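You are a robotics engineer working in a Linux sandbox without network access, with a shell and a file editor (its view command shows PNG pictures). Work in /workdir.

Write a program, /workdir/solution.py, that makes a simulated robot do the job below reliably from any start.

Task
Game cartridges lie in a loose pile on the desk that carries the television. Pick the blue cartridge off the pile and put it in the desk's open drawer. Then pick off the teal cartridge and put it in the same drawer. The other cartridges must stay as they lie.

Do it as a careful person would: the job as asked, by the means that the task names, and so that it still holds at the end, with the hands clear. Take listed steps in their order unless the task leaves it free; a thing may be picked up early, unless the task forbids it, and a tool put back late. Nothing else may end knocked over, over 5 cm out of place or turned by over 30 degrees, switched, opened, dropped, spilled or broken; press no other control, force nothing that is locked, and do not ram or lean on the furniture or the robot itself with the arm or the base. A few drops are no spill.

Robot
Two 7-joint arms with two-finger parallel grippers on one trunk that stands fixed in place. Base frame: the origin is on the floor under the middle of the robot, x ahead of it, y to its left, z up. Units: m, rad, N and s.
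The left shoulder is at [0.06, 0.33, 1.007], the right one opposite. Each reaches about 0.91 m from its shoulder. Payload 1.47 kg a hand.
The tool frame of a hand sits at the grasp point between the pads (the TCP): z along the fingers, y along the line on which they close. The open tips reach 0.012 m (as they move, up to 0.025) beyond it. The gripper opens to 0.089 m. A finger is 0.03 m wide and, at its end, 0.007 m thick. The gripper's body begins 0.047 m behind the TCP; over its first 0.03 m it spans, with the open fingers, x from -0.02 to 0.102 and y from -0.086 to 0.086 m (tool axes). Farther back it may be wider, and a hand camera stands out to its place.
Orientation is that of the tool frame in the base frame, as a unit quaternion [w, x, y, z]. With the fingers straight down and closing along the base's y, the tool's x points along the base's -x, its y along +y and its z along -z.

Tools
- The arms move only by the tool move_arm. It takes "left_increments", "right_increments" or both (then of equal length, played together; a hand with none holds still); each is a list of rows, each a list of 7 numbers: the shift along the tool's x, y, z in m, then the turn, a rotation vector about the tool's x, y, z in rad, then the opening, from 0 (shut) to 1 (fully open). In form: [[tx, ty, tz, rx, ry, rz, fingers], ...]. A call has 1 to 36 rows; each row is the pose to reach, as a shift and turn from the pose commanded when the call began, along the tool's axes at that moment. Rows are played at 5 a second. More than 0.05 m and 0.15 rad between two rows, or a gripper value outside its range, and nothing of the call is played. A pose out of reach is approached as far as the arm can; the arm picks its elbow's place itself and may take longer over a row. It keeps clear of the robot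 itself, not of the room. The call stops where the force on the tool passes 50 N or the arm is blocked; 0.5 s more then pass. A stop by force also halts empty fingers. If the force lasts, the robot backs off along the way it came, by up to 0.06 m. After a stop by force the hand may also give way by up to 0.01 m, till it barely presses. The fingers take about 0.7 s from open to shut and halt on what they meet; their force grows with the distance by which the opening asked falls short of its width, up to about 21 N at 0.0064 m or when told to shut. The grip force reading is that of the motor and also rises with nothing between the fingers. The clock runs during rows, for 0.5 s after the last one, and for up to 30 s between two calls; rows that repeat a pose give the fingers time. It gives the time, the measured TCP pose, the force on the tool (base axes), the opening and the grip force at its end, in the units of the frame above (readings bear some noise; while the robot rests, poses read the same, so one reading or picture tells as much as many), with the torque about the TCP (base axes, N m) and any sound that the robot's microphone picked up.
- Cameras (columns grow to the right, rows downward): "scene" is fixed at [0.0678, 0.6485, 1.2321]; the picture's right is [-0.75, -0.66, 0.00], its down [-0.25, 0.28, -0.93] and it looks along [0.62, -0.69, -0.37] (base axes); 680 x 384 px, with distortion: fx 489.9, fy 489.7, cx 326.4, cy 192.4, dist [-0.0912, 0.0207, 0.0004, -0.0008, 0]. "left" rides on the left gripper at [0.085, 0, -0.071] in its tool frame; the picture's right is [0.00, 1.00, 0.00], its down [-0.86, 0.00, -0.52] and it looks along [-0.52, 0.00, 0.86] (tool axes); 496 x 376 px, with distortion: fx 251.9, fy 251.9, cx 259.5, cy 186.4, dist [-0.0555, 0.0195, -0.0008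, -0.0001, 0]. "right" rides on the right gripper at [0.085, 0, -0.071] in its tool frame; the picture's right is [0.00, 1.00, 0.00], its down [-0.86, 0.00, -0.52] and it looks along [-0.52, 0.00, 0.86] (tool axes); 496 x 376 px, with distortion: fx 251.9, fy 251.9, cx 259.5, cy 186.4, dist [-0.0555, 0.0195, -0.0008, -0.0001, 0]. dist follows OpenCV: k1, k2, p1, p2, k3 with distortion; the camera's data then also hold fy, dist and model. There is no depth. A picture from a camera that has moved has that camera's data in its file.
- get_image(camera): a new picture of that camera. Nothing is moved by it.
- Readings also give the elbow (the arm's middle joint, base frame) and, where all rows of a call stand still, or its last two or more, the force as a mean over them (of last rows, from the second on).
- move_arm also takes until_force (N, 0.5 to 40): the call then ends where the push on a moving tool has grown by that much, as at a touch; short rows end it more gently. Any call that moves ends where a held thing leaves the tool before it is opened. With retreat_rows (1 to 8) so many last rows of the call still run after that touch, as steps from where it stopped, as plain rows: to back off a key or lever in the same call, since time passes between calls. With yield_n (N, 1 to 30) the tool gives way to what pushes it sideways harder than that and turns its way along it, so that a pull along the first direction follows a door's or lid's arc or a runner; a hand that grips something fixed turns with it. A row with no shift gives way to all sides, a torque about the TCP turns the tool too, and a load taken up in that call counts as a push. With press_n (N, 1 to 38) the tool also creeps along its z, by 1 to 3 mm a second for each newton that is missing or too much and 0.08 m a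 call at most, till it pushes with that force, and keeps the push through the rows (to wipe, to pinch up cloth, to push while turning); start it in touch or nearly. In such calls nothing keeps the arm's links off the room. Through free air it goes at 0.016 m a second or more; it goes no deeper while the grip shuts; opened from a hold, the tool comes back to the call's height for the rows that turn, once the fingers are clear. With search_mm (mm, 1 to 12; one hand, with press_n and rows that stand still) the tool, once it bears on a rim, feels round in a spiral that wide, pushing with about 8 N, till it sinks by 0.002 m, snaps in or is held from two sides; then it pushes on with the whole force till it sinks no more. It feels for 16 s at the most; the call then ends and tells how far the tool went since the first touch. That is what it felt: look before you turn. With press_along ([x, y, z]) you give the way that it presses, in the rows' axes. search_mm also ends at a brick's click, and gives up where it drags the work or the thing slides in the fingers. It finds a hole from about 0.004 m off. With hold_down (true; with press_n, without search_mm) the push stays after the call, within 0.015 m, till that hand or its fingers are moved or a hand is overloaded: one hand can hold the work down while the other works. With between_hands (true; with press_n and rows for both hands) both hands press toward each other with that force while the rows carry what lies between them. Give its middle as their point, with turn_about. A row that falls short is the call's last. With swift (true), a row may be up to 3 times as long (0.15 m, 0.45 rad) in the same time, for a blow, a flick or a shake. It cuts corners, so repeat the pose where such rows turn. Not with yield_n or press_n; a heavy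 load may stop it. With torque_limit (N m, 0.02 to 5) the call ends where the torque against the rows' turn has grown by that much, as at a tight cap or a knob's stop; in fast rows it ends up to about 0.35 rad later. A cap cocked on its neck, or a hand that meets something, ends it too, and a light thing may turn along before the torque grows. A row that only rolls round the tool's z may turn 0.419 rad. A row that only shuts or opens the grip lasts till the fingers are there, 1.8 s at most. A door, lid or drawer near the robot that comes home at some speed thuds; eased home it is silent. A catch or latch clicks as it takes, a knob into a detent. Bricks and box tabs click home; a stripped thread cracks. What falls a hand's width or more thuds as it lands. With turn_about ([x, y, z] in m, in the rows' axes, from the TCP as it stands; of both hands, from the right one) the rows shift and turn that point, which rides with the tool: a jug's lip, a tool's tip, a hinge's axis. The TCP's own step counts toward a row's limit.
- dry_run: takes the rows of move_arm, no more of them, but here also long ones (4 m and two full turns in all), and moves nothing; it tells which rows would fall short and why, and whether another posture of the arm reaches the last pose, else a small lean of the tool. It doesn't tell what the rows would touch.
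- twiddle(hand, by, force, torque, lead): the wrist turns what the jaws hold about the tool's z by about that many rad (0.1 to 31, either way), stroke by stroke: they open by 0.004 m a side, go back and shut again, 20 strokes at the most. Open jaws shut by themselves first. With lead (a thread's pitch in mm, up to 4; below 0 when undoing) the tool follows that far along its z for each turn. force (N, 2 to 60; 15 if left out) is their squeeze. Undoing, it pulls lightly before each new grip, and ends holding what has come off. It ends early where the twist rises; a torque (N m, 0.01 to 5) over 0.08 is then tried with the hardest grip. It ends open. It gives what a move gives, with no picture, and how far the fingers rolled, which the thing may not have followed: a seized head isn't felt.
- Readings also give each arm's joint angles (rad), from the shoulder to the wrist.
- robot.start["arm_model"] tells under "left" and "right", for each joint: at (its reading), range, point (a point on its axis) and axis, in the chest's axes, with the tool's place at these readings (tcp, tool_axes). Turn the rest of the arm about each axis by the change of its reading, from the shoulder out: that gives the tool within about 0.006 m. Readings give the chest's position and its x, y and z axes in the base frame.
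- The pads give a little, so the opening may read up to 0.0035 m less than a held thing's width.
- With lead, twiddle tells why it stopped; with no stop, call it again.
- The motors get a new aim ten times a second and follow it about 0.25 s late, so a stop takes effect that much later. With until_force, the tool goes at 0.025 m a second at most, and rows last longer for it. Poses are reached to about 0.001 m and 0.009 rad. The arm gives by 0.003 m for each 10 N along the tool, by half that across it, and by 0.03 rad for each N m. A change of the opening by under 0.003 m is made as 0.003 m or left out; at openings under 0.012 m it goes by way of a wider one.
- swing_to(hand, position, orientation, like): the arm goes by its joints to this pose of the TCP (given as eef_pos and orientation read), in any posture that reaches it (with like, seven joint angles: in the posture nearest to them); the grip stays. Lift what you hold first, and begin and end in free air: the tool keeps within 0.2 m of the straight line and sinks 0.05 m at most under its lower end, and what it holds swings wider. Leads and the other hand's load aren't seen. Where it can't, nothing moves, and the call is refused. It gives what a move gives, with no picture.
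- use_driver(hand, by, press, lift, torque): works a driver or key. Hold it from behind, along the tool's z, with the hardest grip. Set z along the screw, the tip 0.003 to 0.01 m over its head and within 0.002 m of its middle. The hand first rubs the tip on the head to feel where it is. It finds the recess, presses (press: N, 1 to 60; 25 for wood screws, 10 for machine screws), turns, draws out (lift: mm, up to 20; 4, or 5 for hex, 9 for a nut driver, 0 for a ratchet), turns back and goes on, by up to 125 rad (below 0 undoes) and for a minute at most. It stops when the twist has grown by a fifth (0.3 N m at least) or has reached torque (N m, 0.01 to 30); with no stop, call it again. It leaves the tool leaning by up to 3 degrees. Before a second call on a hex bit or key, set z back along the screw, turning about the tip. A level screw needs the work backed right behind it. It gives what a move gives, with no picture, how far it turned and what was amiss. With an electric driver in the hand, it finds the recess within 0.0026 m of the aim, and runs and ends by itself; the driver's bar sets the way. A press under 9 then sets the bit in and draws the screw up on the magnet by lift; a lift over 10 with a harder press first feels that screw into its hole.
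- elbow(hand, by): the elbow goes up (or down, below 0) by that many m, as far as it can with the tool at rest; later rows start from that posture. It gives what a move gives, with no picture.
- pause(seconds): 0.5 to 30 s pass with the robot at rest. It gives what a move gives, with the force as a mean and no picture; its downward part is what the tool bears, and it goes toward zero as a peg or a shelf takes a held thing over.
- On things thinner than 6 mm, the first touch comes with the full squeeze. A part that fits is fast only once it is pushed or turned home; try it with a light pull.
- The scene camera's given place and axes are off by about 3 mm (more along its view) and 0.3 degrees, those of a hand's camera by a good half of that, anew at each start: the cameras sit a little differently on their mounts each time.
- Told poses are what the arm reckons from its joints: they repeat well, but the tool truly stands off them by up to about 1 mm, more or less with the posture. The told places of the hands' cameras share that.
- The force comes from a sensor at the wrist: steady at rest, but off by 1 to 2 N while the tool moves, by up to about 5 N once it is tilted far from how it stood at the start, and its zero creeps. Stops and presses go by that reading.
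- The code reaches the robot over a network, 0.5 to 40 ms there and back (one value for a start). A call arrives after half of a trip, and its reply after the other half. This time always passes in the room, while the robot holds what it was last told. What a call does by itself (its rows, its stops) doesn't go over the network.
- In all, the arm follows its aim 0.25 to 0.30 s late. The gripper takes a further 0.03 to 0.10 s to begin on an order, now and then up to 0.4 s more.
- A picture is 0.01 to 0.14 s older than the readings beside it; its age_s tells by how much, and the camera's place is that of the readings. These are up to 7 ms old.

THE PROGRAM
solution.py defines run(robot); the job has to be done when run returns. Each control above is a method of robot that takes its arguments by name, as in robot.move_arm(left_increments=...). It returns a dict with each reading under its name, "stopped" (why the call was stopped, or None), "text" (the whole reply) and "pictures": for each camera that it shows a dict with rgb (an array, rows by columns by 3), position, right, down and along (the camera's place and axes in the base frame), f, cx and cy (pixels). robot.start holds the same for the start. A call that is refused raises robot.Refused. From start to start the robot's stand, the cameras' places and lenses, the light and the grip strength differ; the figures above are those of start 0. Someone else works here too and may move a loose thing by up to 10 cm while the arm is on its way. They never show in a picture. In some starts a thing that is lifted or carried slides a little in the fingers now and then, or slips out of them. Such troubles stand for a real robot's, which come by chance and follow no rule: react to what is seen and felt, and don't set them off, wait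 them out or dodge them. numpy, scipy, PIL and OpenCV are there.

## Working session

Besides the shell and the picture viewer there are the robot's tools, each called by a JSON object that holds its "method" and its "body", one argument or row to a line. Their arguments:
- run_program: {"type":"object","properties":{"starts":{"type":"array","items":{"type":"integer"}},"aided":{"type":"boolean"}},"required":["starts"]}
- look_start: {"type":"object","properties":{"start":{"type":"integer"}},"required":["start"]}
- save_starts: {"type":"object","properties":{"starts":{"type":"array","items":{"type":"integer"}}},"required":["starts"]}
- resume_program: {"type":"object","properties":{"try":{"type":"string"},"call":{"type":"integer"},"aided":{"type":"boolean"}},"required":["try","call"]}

Start 0 reads:
time_s: 0.0
left_eef_pos: [0.4528, 0.2036, 1.0664]
left_orientation: [0.0, 0.003, 1.0, 0.0]
left_wrist_force: [0.0, 0.0, 0.0]
left_wrist_torque: [0.0, 0.0, 0.0]
left_opening: 0.0887
left_grasp_force: 0.1
left_joint angles: [1.3, -0.361, -0.829, 1.984, -0.267, 1.412, -2.597]
left_elbow: [0.0789, 0.4078, 1.2941]
right_eef_pos: [0.3693, -0.1303, 1.0741]
right_orientation: [0.001, 0.001, 1.0, 0.0]
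right_wrist_force: [0.0, 0.0, 0.0]
right_wrist_torque: [0.0, 0.0, 0.0]
right_opening: 0.0887
right_grasp_force: 0.0
right_joint angles: [1.026, -0.407, -0.363, 2.103, -0.143, 1.422, -2.428]
right_elbow: [0.0391, -0.3999, 1.2961]
chest position: [-0.0, -0.0, 1.007]
chest axes: [[1.0, 0.0, 0.0], [0.0, 1.0, 0.0], [0.0, 0.0, 1.0]]
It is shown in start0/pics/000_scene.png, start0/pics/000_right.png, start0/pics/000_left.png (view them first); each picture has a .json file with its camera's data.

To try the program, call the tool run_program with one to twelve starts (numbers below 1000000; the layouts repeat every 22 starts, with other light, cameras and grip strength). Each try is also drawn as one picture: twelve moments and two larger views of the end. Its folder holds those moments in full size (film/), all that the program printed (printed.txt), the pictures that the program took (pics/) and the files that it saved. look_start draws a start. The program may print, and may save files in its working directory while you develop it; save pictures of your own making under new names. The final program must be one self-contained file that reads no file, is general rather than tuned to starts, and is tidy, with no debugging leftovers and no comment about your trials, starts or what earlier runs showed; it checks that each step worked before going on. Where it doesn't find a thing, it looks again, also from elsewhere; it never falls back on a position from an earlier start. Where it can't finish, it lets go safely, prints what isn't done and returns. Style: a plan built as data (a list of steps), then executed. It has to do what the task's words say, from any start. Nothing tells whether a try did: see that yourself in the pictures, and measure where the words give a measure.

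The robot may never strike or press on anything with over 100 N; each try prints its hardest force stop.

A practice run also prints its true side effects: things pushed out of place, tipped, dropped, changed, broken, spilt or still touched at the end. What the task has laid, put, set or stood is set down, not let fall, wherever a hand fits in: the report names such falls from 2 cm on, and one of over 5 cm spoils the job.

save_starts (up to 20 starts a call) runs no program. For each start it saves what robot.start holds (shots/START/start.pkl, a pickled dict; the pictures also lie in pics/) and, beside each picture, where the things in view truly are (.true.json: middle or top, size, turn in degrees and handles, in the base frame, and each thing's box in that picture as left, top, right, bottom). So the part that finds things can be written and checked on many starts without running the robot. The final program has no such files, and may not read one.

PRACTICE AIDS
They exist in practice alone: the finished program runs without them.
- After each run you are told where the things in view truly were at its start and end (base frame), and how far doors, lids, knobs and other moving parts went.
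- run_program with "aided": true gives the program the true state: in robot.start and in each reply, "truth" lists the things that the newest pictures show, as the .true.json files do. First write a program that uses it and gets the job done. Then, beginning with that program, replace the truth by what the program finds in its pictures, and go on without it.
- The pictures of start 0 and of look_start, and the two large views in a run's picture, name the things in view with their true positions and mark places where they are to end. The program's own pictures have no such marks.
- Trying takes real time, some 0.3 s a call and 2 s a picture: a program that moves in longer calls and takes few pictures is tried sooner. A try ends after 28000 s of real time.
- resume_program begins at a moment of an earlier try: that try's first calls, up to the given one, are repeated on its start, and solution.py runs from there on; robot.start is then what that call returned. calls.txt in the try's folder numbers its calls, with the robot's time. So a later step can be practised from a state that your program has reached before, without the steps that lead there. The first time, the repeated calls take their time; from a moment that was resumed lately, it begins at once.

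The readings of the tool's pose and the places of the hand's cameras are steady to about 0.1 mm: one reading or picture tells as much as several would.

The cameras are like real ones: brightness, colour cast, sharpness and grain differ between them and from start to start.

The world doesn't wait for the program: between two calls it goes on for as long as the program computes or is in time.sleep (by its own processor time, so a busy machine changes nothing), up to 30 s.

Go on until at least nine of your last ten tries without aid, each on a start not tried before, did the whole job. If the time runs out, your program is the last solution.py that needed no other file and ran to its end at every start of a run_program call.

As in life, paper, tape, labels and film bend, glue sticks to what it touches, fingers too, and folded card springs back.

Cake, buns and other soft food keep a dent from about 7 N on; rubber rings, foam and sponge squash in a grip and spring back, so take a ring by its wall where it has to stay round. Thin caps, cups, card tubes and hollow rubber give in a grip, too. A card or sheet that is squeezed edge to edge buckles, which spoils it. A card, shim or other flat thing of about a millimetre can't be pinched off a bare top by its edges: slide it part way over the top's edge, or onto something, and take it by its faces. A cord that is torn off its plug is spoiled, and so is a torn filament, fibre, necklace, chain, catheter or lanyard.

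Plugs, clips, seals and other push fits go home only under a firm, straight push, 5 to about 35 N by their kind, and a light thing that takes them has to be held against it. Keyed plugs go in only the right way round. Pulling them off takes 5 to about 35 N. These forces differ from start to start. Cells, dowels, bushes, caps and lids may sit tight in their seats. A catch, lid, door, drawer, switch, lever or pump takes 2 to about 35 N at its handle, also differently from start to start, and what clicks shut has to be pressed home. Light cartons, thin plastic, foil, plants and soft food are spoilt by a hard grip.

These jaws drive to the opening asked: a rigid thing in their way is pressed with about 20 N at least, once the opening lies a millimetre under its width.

```bash
cd /workdir; ls -laR . | head -50; cat start0/pics/*.json; python3 -c "import cv2, scipy, numpy; print(cv2.__version__, scipy.__version__, numpy.__version__)"; nproc; free -g
```

```text
.:
total 16
drwxr-xr-x  4 agent agent 4096 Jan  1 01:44 .
drwxr-xr-x 22 root  root  4096 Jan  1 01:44 ..
drwxr-xr-x  2 agent agent 4096 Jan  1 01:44 pics
drwxr-xr-x  3 agent agent 4096 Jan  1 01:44 start0

./pics:
total 8
drwxr-xr-x 2 agent agent 4096 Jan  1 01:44 .
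drwxr-xr-x 4 agent agent 4096 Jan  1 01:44 ..

./start0:
total 12
drwxr-xr-x 3 agent agent 4096 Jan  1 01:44 .
drwxr-xr-x 4 agent agent 4096 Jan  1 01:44 ..
drwxr-xr-x 2 agent agent 4096 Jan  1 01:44 pics

./start0/pics:
total 908
drwxr-xr-x 2 agent agent   4096 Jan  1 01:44 .
drwxr-xr-x 3 agent agent   4096 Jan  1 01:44 ..
-rw-r--r-- 1 agent agent    274 Jan  1  1970 000_left.json
-rw-r--r-- 1 agent agent 229715 Jan  1  1970 000_left.png
-rw-r--r-- 1 agent agent    276 Jan  1  1970 000_right.json
-rw-r--r-- 1 agent agent 285132 Jan  1  1970 000_right.png
-rw-r--r-- 1 agent agent    276 Jan  1  1970 000_scene.json
-rw-r--r-- 1 agent agent 387309 Jan  1  1970 000_scene.png
{"position": [0.3678, 0.2039, 1.1376], "right": [0.0048, 1.0, 0.0018], "down": [0.8564, -0.005, 0.5163], "along": [0.5163, -0.001, -0.8564], "f": 251.9, "cx": 259.5, "cy": 186.4, "fy": 251.9, "dist": [-0.0555, 0.0195, -0.0008, -0.0001, 0], "model": "radial", "age_s": 0.126}{"position": [0.2841, -0.1298, 1.145], "right": [0.0008, 1.0, 0.0004], "down": [0.8557, -0.0009, 0.5175], "along": [0.5175, -0.0001, -0.8557], "f": 251.9, "cx": 259.5, "cy": 186.4, "fy": 251.9, "dist": [-0.0555, 0.0195, -0.0008, -0.0001, 0], "model": "radial", "age_s": 0.106}{"position": [0.0678, 0.6485, 1.2321], "right": [-0.7476, -0.6642, 0.0], "down": [-0.2469, 0.2778, -0.9284], "along": [0.6166, -0.694, -0.3717], "f": 489.9, "cx": 326.4, "cy": 192.4, "fy": 489.7, "dist": [-0.0912, 0.0207, 0.0004, -0.0008, 0], "model": "radial", "age_s": 0.12}4.12.0 1.16.1 2.3.5
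2
               total        used        free      shared  buff/cache   available
Mem:               3           0           3           0           0           3
Swap:              0           0           0
```

View /workdir/start0/pics/000_scene.png

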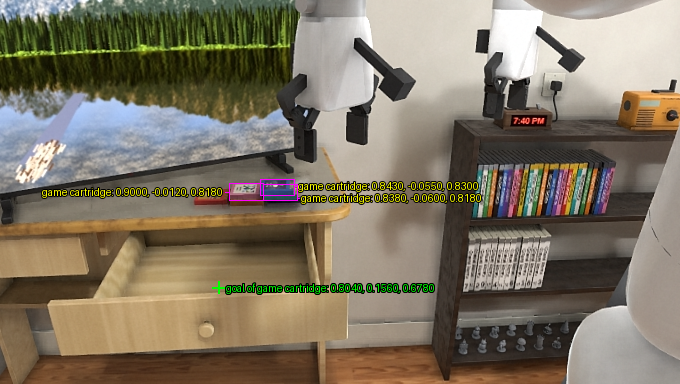

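View /workdir/start0/pics/000_left.png

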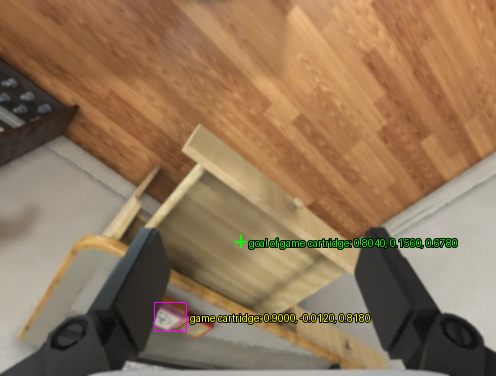

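View /workdir/start0/pics/000_right.png

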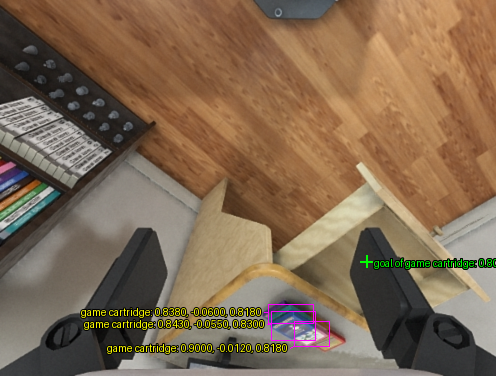

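{"method": "save_starts", "body": {
  "starts": [0,1,2,3,4,5,6,7,8,9,10,11,12,13,14,15,16,17,18,19]
}}

```text
shots/0: start.pkl, pics/000_scene.true.json, pics/000_right.true.json, pics/000_left.true.json
shots/1: start.pkl, pics/000_scene.true.json, pics/000_right.true.json, pics/000_left.true.json
shots/2: start.pkl, pics/000_scene.true.json, pics/000_right.true.json, pics/000_left.true.json
shots/3: start.pkl, pics/000_scene.true.json, pics/000_right.true.json, pics/000_left.true.json
shots/4: start.pkl, pics/000_scene.true.json, pics/000_right.true.json, pics/000_left.true.json
shots/5: start.pkl, pics/000_scene.true.json, pics/000_right.true.json, pics/000_left.true.json
shots/6: start.pkl, pics/000_scene.true.json, pics/000_right.true.json, pics/000_left.true.json
shots/7: start.pkl, pics/000_scene.true.json, pics/000_right.true.json, pics/000_left.true.json
shots/8: start.pkl, pics/000_scene.true.json, pics/000_right.true.json, pics/000_left.true.json
shots/9: start.pkl, pics/000_scene.true.json, pics/000_right.true.json, pics/000_left.true.json
shots/10: start.pkl, pics/000_scene.true.json, pics/000_right.true.json, pics/000_left.true.json
shots/11: start.pkl, pics/000_scene.true.json, pics/000_right.true.json, pics/000_left.true.json
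shots/12: start.pkl, pics/000_scene.true.json, pics/000_right.true.json, pics/000_left.true.json
shots/13: start.pkl, pics/000_scene.true.json, pics/000_right.true.json, pics/000_left.true.json
shots/14: start.pkl, pics/000_scene.true.json, pics/000_right.true.json, pics/000_left.true.json
shots/15: start.pkl, pics/000_scene.true.json, pics/000_right.true.json, pics/000_left.true.json
shots/16: start.pkl, pics/000_scene.true.json, pics/000_right.true.json, pics/000_left.true.json
shots/17: start.pkl, pics/000_scene.true.json, pics/000_right.true.json, pics/000_left.true.json
shots/18: start.pkl, pics/000_scene.true.json, pics/000_right.true.json, pics/000_left.true.json
shots/19: start.pkl, pics/000_scene.true.json, pics/000_right.true.json, pics/000_left.true.json
```

{"method": "save_starts", "body": {
  "starts": [20,21,22,23,24,25,26,27,28,29,30,31,32,33,34,35,36,37,38,39]
}}

```text
shots/20: start.pkl, pics/000_scene.true.json, pics/000_right.true.json, pics/000_left.true.json
shots/21: start.pkl, pics/000_scene.true.json, pics/000_right.true.json, pics/000_left.true.json
shots/22: start.pkl, pics/000_scene.true.json, pics/000_right.true.json, pics/000_left.true.json
shots/23: start.pkl, pics/000_scene.true.json, pics/000_right.true.json, pics/000_left.true.json
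shots/24: start.pkl, pics/000_scene.true.json, pics/000_right.true.json, pics/000_left.true.json
shots/25: start.pkl, pics/000_scene.true.json, pics/000_right.true.json, pics/000_left.true.json
shots/26: start.pkl, pics/000_scene.true.json, pics/000_right.true.json, pics/000_left.true.json
shots/27: start.pkl, pics/000_scene.true.json, pics/000_right.true.json, pics/000_left.true.json
shots/28: start.pkl, pics/000_scene.true.json, pics/000_right.true.json, pics/000_left.true.json
shots/29: start.pkl, pics/000_scene.true.json, pics/000_right.true.json, pics/000_left.true.json
shots/30: start.pkl, pics/000_scene.true.json, pics/000_right.true.json, pics/000_left.true.json
shots/31: start.pkl, pics/000_scene.true.json, pics/000_right.true.json, pics/000_left.true.json
shots/32: start.pkl, pics/000_scene.true.json, pics/000_right.true.json, pics/000_left.true.json
shots/33: start.pkl, pics/000_scene.true.json, pics/000_right.true.json, pics/000_left.true.json
shots/34: start.pkl, pics/000_scene.true.json, pics/000_right.true.json, pics/000_left.true.json
shots/35: start.pkl, pics/000_scene.true.json, pics/000_right.true.json, pics/000_left.true.json
shots/36: start.pkl, pics/000_scene.true.json, pics/000_right.true.json, pics/000_left.true.json
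shots/37: start.pkl, pics/000_scene.true.json, pics/000_right.true.json, pics/000_left.true.json
shots/38: start.pkl, pics/000_scene.true.json, pics/000_right.true.json, pics/000_left.true.json
shots/39: start.pkl, pics/000_scene.true.json, pics/000_right.true.json, pics/000_left.true.json
```

```bash
cd /workdir; ls -la shots/0 shots/0/pics; cat shots/0/pics/*.true.json; echo; python3 -c "
import pickle
d=pickle.load(open('shots/0/start.pkl','rb'))
for k,v in d.items():
    if k=='pictures':
        for c,p in v.items():
            print(c,{kk:(vv if kk!='rgb' else vv.shape) for kk,vv in p.items()})
    else: print(k,repr(v))
"
```

```text
shots/0:
total 1876
drwxr-xr-x  3 agent agent    4096 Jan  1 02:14 .
drwxr-xr-x 42 agent agent    4096 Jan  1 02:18 ..
drwxr-xr-x  2 agent agent    4096 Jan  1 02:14 pics
-rw-r--r--  1 agent agent 1907362 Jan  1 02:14 start.pkl

shots/0/pics:
total 936
drwxr-xr-x 2 agent agent   4096 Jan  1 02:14 .
drwxr-xr-x 3 agent agent   4096 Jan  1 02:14 ..
-rw-r--r-- 1 agent agent    274 Jan  1  1970 000_left.json
-rw-r--r-- 1 agent agent 238973 Jan  1  1970 000_left.png
-rw-r--r-- 1 agent agent    611 Jan  1  1970 000_left.true.json
-rw-r--r-- 1 agent agent    276 Jan  1  1970 000_right.json
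-rw-r--r-- 1 agent agent 288748 Jan  1  1970 000_right.png
-rw-r--r-- 1 agent agent    669 Jan  1  1970 000_right.true.json
-rw-r--r-- 1 agent agent    276 Jan  1  1970 000_scene.json
-rw-r--r-- 1 agent agent 392582 Jan  1  1970 000_scene.png
-rw-r--r-- 1 agent agent    669 Jan  1  1970 000_scene.true.json
{"time_s": 0.0, "things": [{"name": "game cartridge", "centre": [0.843, -0.055, 0.83], "size": [0.07, 0.012, 0.075], "yaw": -45.0, "tilt": 90, "foot_top_z": [0.824, 0.836]}, {"name": "near maple desk drawer compartment", "top": [0.804, 0.156, 0.678], "size": [0.36, 0.26], "yaw": -132.0}, {"name": "game cartridge", "centre": [0.838, -0.06, 0.818], "size": [0.07, 0.012, 0.075], "yaw": -45.0, "tilt": 90, "foot_top_z": [0.812, 0.824]}, {"name": "game cartridge", "centre": [0.9, -0.012, 0.818], "size": [0.07, 0.012, 0.075], "yaw": -45.0, "tilt": 90, "foot_top_z": [0.812, 0.824], "box": [154, 302, 186, 331]}]}{"time_s": 0.0, "things": [{"name": "game cartridge", "centre": [0.843, -0.055, 0.83], "size": [0.07, 0.012, 0.075], "yaw": -45.0, "tilt": 90, "foot_top_z": [0.824, 0.836], "box": [271, 311, 315, 340]}, {"name": "near maple desk drawer compartment", "top": [0.804, 0.156, 0.678], "size": [0.36, 0.26], "yaw": -132.0}, {"name": "game cartridge", "centre": [0.838, -0.06, 0.818], "size": [0.07, 0.012, 0.075], "yaw": -45.0, "tilt": 90, "foot_top_z": [0.812, 0.824], "box": [268, 304, 313, 323]}, {"name": "game cartridge", "centre": [0.9, -0.012, 0.818], "size": [0.07, 0.012, 0.075], "yaw": -45.0, "tilt": 90, "foot_top_z": [0.812, 0.824], "box": [294, 321, 329, 346]}]}{"time_s": 0.0, "things": [{"name": "game cartridge", "centre": [0.843, -0.055, 0.83], "size": [0.07, 0.012, 0.075], "yaw": -45.0, "tilt": 90, "foot_top_z": [0.824, 0.836], "box": [260, 179, 294, 195]}, {"name": "near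 maple desk drawer compartment", "top": [0.804, 0.156, 0.678], "size": [0.36, 0.26], "yaw": -132.0}, {"name": "game cartridge", "centre": [0.838, -0.06, 0.818], "size": [0.07, 0.012, 0.075], "yaw": -45.0, "tilt": 90, "foot_top_z": [0.812, 0.824], "box": [263, 184, 297, 200]}, {"name": "game cartridge", "centre": [0.9, -0.012, 0.818], "size": [0.07, 0.012, 0.075], "yaw": -45.0, "tilt": 90, "foot_top_z": [0.812, 0.824], "box": [229, 183, 263, 200]}]}
stopped None
text 'time_s: 0.0\nleft_eef_pos: [0.4528, 0.2036, 1.0664]\nleft_orientation: [0.0, 0.003, 1.0, 0.0]\nleft_wrist_force: [0.0, 0.0, 0.0]\nleft_wrist_torque: [0.0, 0.0, 0.0]\nleft_opening: 0.0887\nleft_grasp_force: 0.1\nleft_joint angles: [1.3, -0.361, -0.829, 1.984, -0.267, 1.412, -2.597]\nleft_elbow: [0.0789, 0.4078, 1.2941]\nright_eef_pos: [0.3693, -0.1303, 1.0741]\nright_orientation: [0.001, 0.001, 1.0, 0.0]\nright_wrist_force: [0.0, 0.0, 0.0]\nright_wrist_torque: [0.0, 0.0, 0.0]\nright_opening: 0.0887\nright_grasp_force: 0.0\nright_joint angles: [1.026, -0.407, -0.363, 2.103, -0.143, 1.422, -2.428]\nright_elbow: [0.0391, -0.3999, 1.2961]\nchest position: [-0.0, -0.0, 1.007]\nchest axes: [[1.0, 0.0, 0.0], [0.0, 1.0, 0.0], [0.0, 0.0, 1.0]]'
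time_s 0.0
left_eef_pos [0.4528, 0.2036, 1.0664]
left_orientation [0.0, 0.003, 1.0, 0.0]
left_wrist_force [0.0, 0.0, 0.0]
left_wrist_torque [0.0, 0.0, 0.0]
left_opening 0.0887
left_grasp_force 0.1
left_joint angles [1.3, -0.361, -0.829, 1.984, -0.267, 1.412, -2.597]
left_elbow [0.0789, 0.4078, 1.2941]
right_eef_pos [0.3693, -0.1303, 1.0741]
right_orientation [0.001, 0.001, 1.0, 0.0]
right_wrist_force [0.0, 0.0, 0.0]
right_wrist_torque [0.0, 0.0, 0.0]
right_opening 0.0887
right_grasp_force 0.0
right_joint angles [1.026, -0.407, -0.363, 2.103, -0.143, 1.422, -2.428]
right_elbow [0.0391, -0.3999, 1.2961]
chest position [-0.0, -0.0, 1.007]
chest axes [[1.0, 0.0, 0.0], [0.0, 1.0, 0.0], [0.0, 0.0, 1.0]]
scene {'position': array([0.0678, 0.6485, 1.2321]), 'right': array([-0.7476, -0.6642,  0.    ]), 'down': array([-0.2469,  0.2778, -0.9284]), 'along': array([ 0.6166, -0.694 , -0.3717]), 'f': 489.9, 'cx': 326.4, 'cy': 192.4, 'fy': 489.7, 'dist': array([-0.0912,  0.0207,  0.0004, -0.0008,  0.    ]), 'model': 'radial', 'age_s': 0.12, 'rgb': (384, 680, 3)}
right {'position': array([ 0.2841, -0.1298,  1.145 ]), 'right': array([8.e-04, 1.e+00, 4.e-04]), 'down': array([ 0.8557, -0.0009,  0.5175]), 'along': array([ 5.175e-01, -1.000e-04, -8.557e-01]), 'f': 251.9, 'cx': 259.5, 'cy': 186.4, 'fy': 251.9, 'dist': array([-0.0555,  0.0195, -0.0008, -0.0001,  0.    ]), 'model': 'radial', 'age_s': 0.106, 'rgb': (376, 496, 3)}
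left {'position': array([0.3678, 0.2039, 1.1376]), 'right': array([0.0048, 1.    , 0.0018]), 'down': array([ 0.8564, -0.005 ,  0.5163]), 'along': array([ 0.5163, -0.001 , -0.8564]), 'f': 251.9, 'cx': 259.5, 'cy': 186.4, 'fy': 251.9, 'dist': array([-0.0555,  0.0195, -0.0008, -0.0001,  0.    ]), 'model': 'radial', 'age_s': 0.126, 'rgb': (376, 496, 3)}
arm_model {'left': {'at': [1.30079, -0.36111, -0.82868, 1.98514, -0.26738, 1.41249, -2.59775], 'range': [[-3.05433, 3.05433], [-2.02458, 2.05949], [-3.05433, 3.05433], [-0.05236, 3.15905], [-3.05433, 3.05433], [-1.65806, 3.10669], [-3.05433, 3.05433]], 'point': [[0.06, 0.33, 0.0], [0.06, 0.33, 0.0], [0.0324, 0.4298, 0.2741], [0.0785, 0.4081, 0.2866], [0.3879, 0.2431, 0.3063], [0.3879, 0.2431, 0.3063], [0.4527, 0.2035, 0.2093]], 'axis': [[0.0, 0.0, -1.0], [0.9638, 0.2668, 0.0], [0.0943, -0.3406, -0.9355], [0.4674, 0.8448, -0.2605], [-0.8426, 0.5148, 0.158], [0.5214, 0.8533, 0.0005], [0.0, -0.0006, 1.0]], 'slides': [False, False, False, False, False, False, False], 'tcp': [0.4527, 0.2036, 0.0595], 'tool_axes': [[-1.0, 0.0048, 0.0], [0.0048, 1.0, 0.0006], [0.0, 0.0006, -1.0]]}, 'right': {'at': [1.02608, -0.40666, -0.3625, 2.10277, -0.14329, 1.42262, -2.42845], 'range': [[-3.05433, 3.05433], [-2.02458, 2.05949], [-3.05433, 3.05433], [-0.05236, 3.15905], [-3.05433, 3.05433], [-1.65806, 3.10669], [-3.05433, 3.05433]], 'point': [[0.06, -0.33, 0.0], [0.06, -0.33, 0.0], [0.0, -0.4291, 0.2691], [0.0392, -0.4002, 0.2885], [0.3114, -0.1798, 0.314], [0.3114, -0.1798, 0.314], [0.3691, -0.1302, 0.217]], 'axis': [[0.0, 0.0, 1.0], [-0.8553, 0.5181, 0.0], [-0.2049, -0.3383, 0.9185], [-0.631, 0.763, 0.1403], [0.7488, 0.6462, -0.1472], [-0.6535, 0.7569, -0.0011], [0.0011, -0.0005, -1.0]], 'slides': [False, False, False, False, False, False, False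], 'tcp': [0.3692, -0.1303, 0.0672], 'tool_axes': [[-1.0, 0.0009, -0.0011], [0.0009, 1.0, -0.0005], [0.0011, -0.0005, -1.0]]}}
```

```bash
cd /workdir; cat > dump.py <<'E'
import json,pickle,glob,numpy as np
for s in range(40):
    d=pickle.load(open(f'shots/{s}/start.pkl','rb'))
    th={}
    for c in ['scene','left','right']:
        for t in json.load(open(f'shots/{s}/pics/000_{c}.true.json'))['things']:
            k=(t['name'],tuple(t.get('centre',t.get('top'))))
            th.setdefault(k,dict(t,seen=[]))
            if 'box' in t: th[k]['seen'].append(c)
    print('==',s,'L',d['left_eef_pos'],'R',d['right_eef_pos'],'chest',d['chest position'],'scene',d['pictures']['scene']['position'],d['pictures']['scene']['along'],d['pictures']['scene']['rgb'].shape,d['pictures']['scene']['f'],d['pictures']['left']['f'],d['pictures']['left']['rgb'].shape)
    for k,t in th.items():
        print('   ',k,t['size'],t['yaw'],t.get('tilt'),t.get('foot_top_z'),t['seen'])
E
python3 dump.py
```

```text
== 0 L [0.4528, 0.2036, 1.0664] R [0.3693, -0.1303, 1.0741] chest [-0.0, -0.0, 1.007] scene [0.0678 0.6485 1.2321] [ 0.6166 -0.694  -0.3717] (384, 680, 3) 489.9 251.9 (376, 496, 3)
    ('game cartridge', (0.843, -0.055, 0.83)) [0.07, 0.012, 0.075] -45.0 90 [0.824, 0.836] ['scene', 'right']
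    ('near maple desk drawer compartment', (0.804, 0.156, 0.678)) [0.36, 0.26] -132.0 None None []
    ('game cartridge', (0.838, -0.06, 0.818)) [0.07, 0.012, 0.075] -45.0 90 [0.812, 0.824] ['scene', 'right']
    ('game cartridge', (0.9, -0.012, 0.818)) [0.07, 0.012, 0.075] -45.0 90 [0.812, 0.824] ['scene', 'left', 'right']
== 1 L [0.3931, 0.2443, 1.0627] R [0.3777, -0.1046, 1.0884] chest [0.0, -0.0001, 1.007] scene [-0.0462  0.654   1.1116] [ 0.6986 -0.6573 -0.2825] (384, 680, 3) 496.5 251.9 (376, 496, 3)
    ('game cartridge', (0.737, -0.02, 0.83)) [0.07, 0.012, 0.075] -45.0 90 [0.824, 0.836] ['scene', 'right']
    ('near maple desk drawer compartment', (0.698, 0.192, 0.678)) [0.36, 0.26] -132.0 None None []
    ('game cartridge', (0.732, -0.024, 0.818)) [0.07, 0.012, 0.075] -45.0 90 [0.812, 0.824] ['scene', 'right']
    ('game cartridge', (0.794, 0.023, 0.818)) [0.07, 0.012, 0.075] -45.0 90 [0.812, 0.824] ['scene', 'left', 'right']
== 2 L [0.4041, 0.226, 1.0938] R [0.419, -0.1968, 1.0642] chest [-0.0001, 0.0002, 1.0069] scene [0.5171 0.9303 1.1195] [ 0.1518 -0.9557 -0.252 ] (384, 680, 3) 496.5 251.9 (376, 496, 3)
    ('game cartridge', (0.772, -0.055, 0.83)) [0.07, 0.012, 0.075] -45.0 90 [0.824, 0.836] ['scene', 'right']
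    ('near maple desk drawer compartment', (0.733, 0.157, 0.678)) [0.36, 0.26] -132.0 None None []
    ('game cartridge', (0.768, -0.059, 0.818)) [0.07, 0.012, 0.075] -45.0 90 [0.812, 0.824] ['scene', 'right']
    ('game cartridge', (0.829, -0.012, 0.818)) [0.07, 0.012, 0.075] -45.0 90 [0.812, 0.824] ['scene', 'left', 'right']
== 3 L [0.4282, 0.1762, 1.0682] R [0.4131, -0.2088, 1.0206] chest [-0.0, -0.0002, 1.0068] scene [0.0242 0.6555 1.1486] [ 0.6649 -0.6899 -0.2863] (384, 680, 3) 496.5 251.9 (376, 496, 3)
    ('game cartridge', (0.843, -0.055, 0.83)) [0.07, 0.012, 0.075] -45.0 90 [0.824, 0.836] ['scene', 'left', 'right']
    ('near maple desk drawer compartment', (0.804, 0.157, 0.678)) [0.36, 0.26] -132.0 None None []
    ('game cartridge', (0.838, -0.059, 0.818)) [0.07, 0.012, 0.075] -45.0 90 [0.812, 0.824] ['scene', 'left', 'right']
    ('game cartridge', (0.9, -0.012, 0.818)) [0.07, 0.012, 0.075] -45.0 90 [0.812, 0.824] ['scene', 'left', 'right']
== 4 L [0.3644, 0.1449, 1.1098] R [0.3729, -0.12, 1.1154] chest [0.0001, 0.0001, 1.007] scene [0.1417 0.7482 1.2101] [ 0.5587 -0.7406 -0.3733] (384, 680, 3) 459.9 251.9 (376, 496, 3)
    ('game cartridge', (0.737, -0.019, 0.83)) [0.07, 0.012, 0.075] -45.0 90 [0.824, 0.836] ['scene', 'left', 'right']
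    ('near maple desk drawer compartment', (0.698, 0.192, 0.678)) [0.36, 0.26] -132.0 None None []
    ('game cartridge', (0.732, -0.024, 0.818)) [0.07, 0.012, 0.075] -45.0 90 [0.812, 0.824] ['scene', 'left', 'right']
    ('game cartridge', (0.794, 0.023, 0.818)) [0.07, 0.012, 0.075] -45.0 90 [0.812, 0.824] ['scene', 'left', 'right']
== 5 L [0.4065, 0.2211, 1.0791] R [0.4199, -0.1944, 1.0329] chest [0.0, -0.0, 1.0071] scene [-0.05    1.0814  1.1669] [ 0.5456 -0.8078 -0.2231] (384, 680, 3) 496.5 251.9 (376, 496, 3)
    ('game cartridge', (0.772, -0.055, 0.83)) [0.07, 0.012, 0.075] -45.0 90 [0.824, 0.836] ['scene', 'right']
    ('near maple desk drawer compartment', (0.733, 0.157, 0.678)) [0.36, 0.26] -132.0 None None []
    ('game cartridge', (0.768, -0.059, 0.818)) [0.07, 0.012, 0.075] -45.0 90 [0.812, 0.824] ['scene', 'right']
    ('game cartridge', (0.829, -0.012, 0.818)) [0.07, 0.012, 0.075] -45.0 90 [0.812, 0.824] ['scene', 'left', 'right']
    ('game cartridge', (0.769, -0.072, 0.806)) [0.07, 0.012, 0.075] -45.0 90 [0.8, 0.812] ['scene', 'left', 'right']
== 6 L [0.4169, 0.2012, 1.0976] R [0.4424, -0.1363, 1.056] chest [0.0001, -0.0001, 1.007] scene [0.2991 0.8644 1.1057] [ 0.5092 -0.8253 -0.2443] (384, 680, 3) 496.5 251.9 (376, 496, 3)
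    ('game cartridge', (0.843, -0.055, 0.83)) [0.07, 0.012, 0.075] -45.0 90 [0.824, 0.836] ['scene', 'left', 'right']
    ('near maple desk drawer compartment', (0.804, 0.156, 0.678)) [0.36, 0.26] -132.0 None None []
    ('game cartridge', (0.838, -0.06, 0.818)) [0.07, 0.012, 0.075] -45.0 90 [0.812, 0.824] ['scene', 'left', 'right']
    ('game cartridge', (0.9, -0.012, 0.818)) [0.07, 0.012, 0.075] -45.0 90 [0.812, 0.824] ['scene', 'left', 'right']
== 7 L [0.4225, 0.1892, 1.0499] R [0.4656, -0.1816, 1.0333] chest [0.0001, 0.0001, 1.0071] scene [0.4702 1.2589 1.1733] [ 0.1307 -0.9645 -0.2296] (384, 680, 3) 496.5 251.9 (376, 496, 3)
    ('game cartridge', (0.737, -0.019, 0.83)) [0.07, 0.012, 0.075] -45.0 90 [0.824, 0.836] ['scene', 'left', 'right']
    ('near maple desk drawer compartment', (0.698, 0.192, 0.678)) [0.36, 0.26] -132.0 None None []
    ('game cartridge', (0.732, -0.024, 0.818)) [0.07, 0.012, 0.075] -45.0 90 [0.812, 0.824] ['scene', 'left', 'right']
    ('game cartridge', (0.794, 0.023, 0.818)) [0.07, 0.012, 0.075] -45.0 90 [0.812, 0.824] ['scene', 'left', 'right']
    ('game cartridge', (0.734, -0.037, 0.806)) [0.07, 0.012, 0.075] -45.0 90 [0.8, 0.812] ['scene', 'right']Traceback (most recent call last):
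  File "/workdir/dump.py", line 12, in <module>
    print('   ',k,t['size'],t['yaw'],t.get('tilt'),t.get('foot_top_z'),t['seen'])
                  ~^^^^^^^^
KeyError: 'size'
```

```bash
cd /workdir; mkdir -p view; cat > mont.py <<'E'
import pickle,numpy as np,cv2
for g,(a,b) in enumerate([(0,6),(6,12),(12,18),(18,24)]):
    ims=[]
    for s in range(a,b):
        d=pickle.load(open(f'shots/{s}/start.pkl','rb'))
        im=cv2.resize(d['pictures']['scene']['rgb'],(680,384)).copy()
        cv2.putText(im,str(s),(5,25),0,0.9,(255,255,0),2)
        ims.append(im)
    m=np.vstack([np.hstack(ims[i:i+2]) for i in range(0,6,2)])
    cv2.imwrite(f'view/scene{g}.png',m[...,::-1])
E
python3 mont.py
```

```text
(no output)
```

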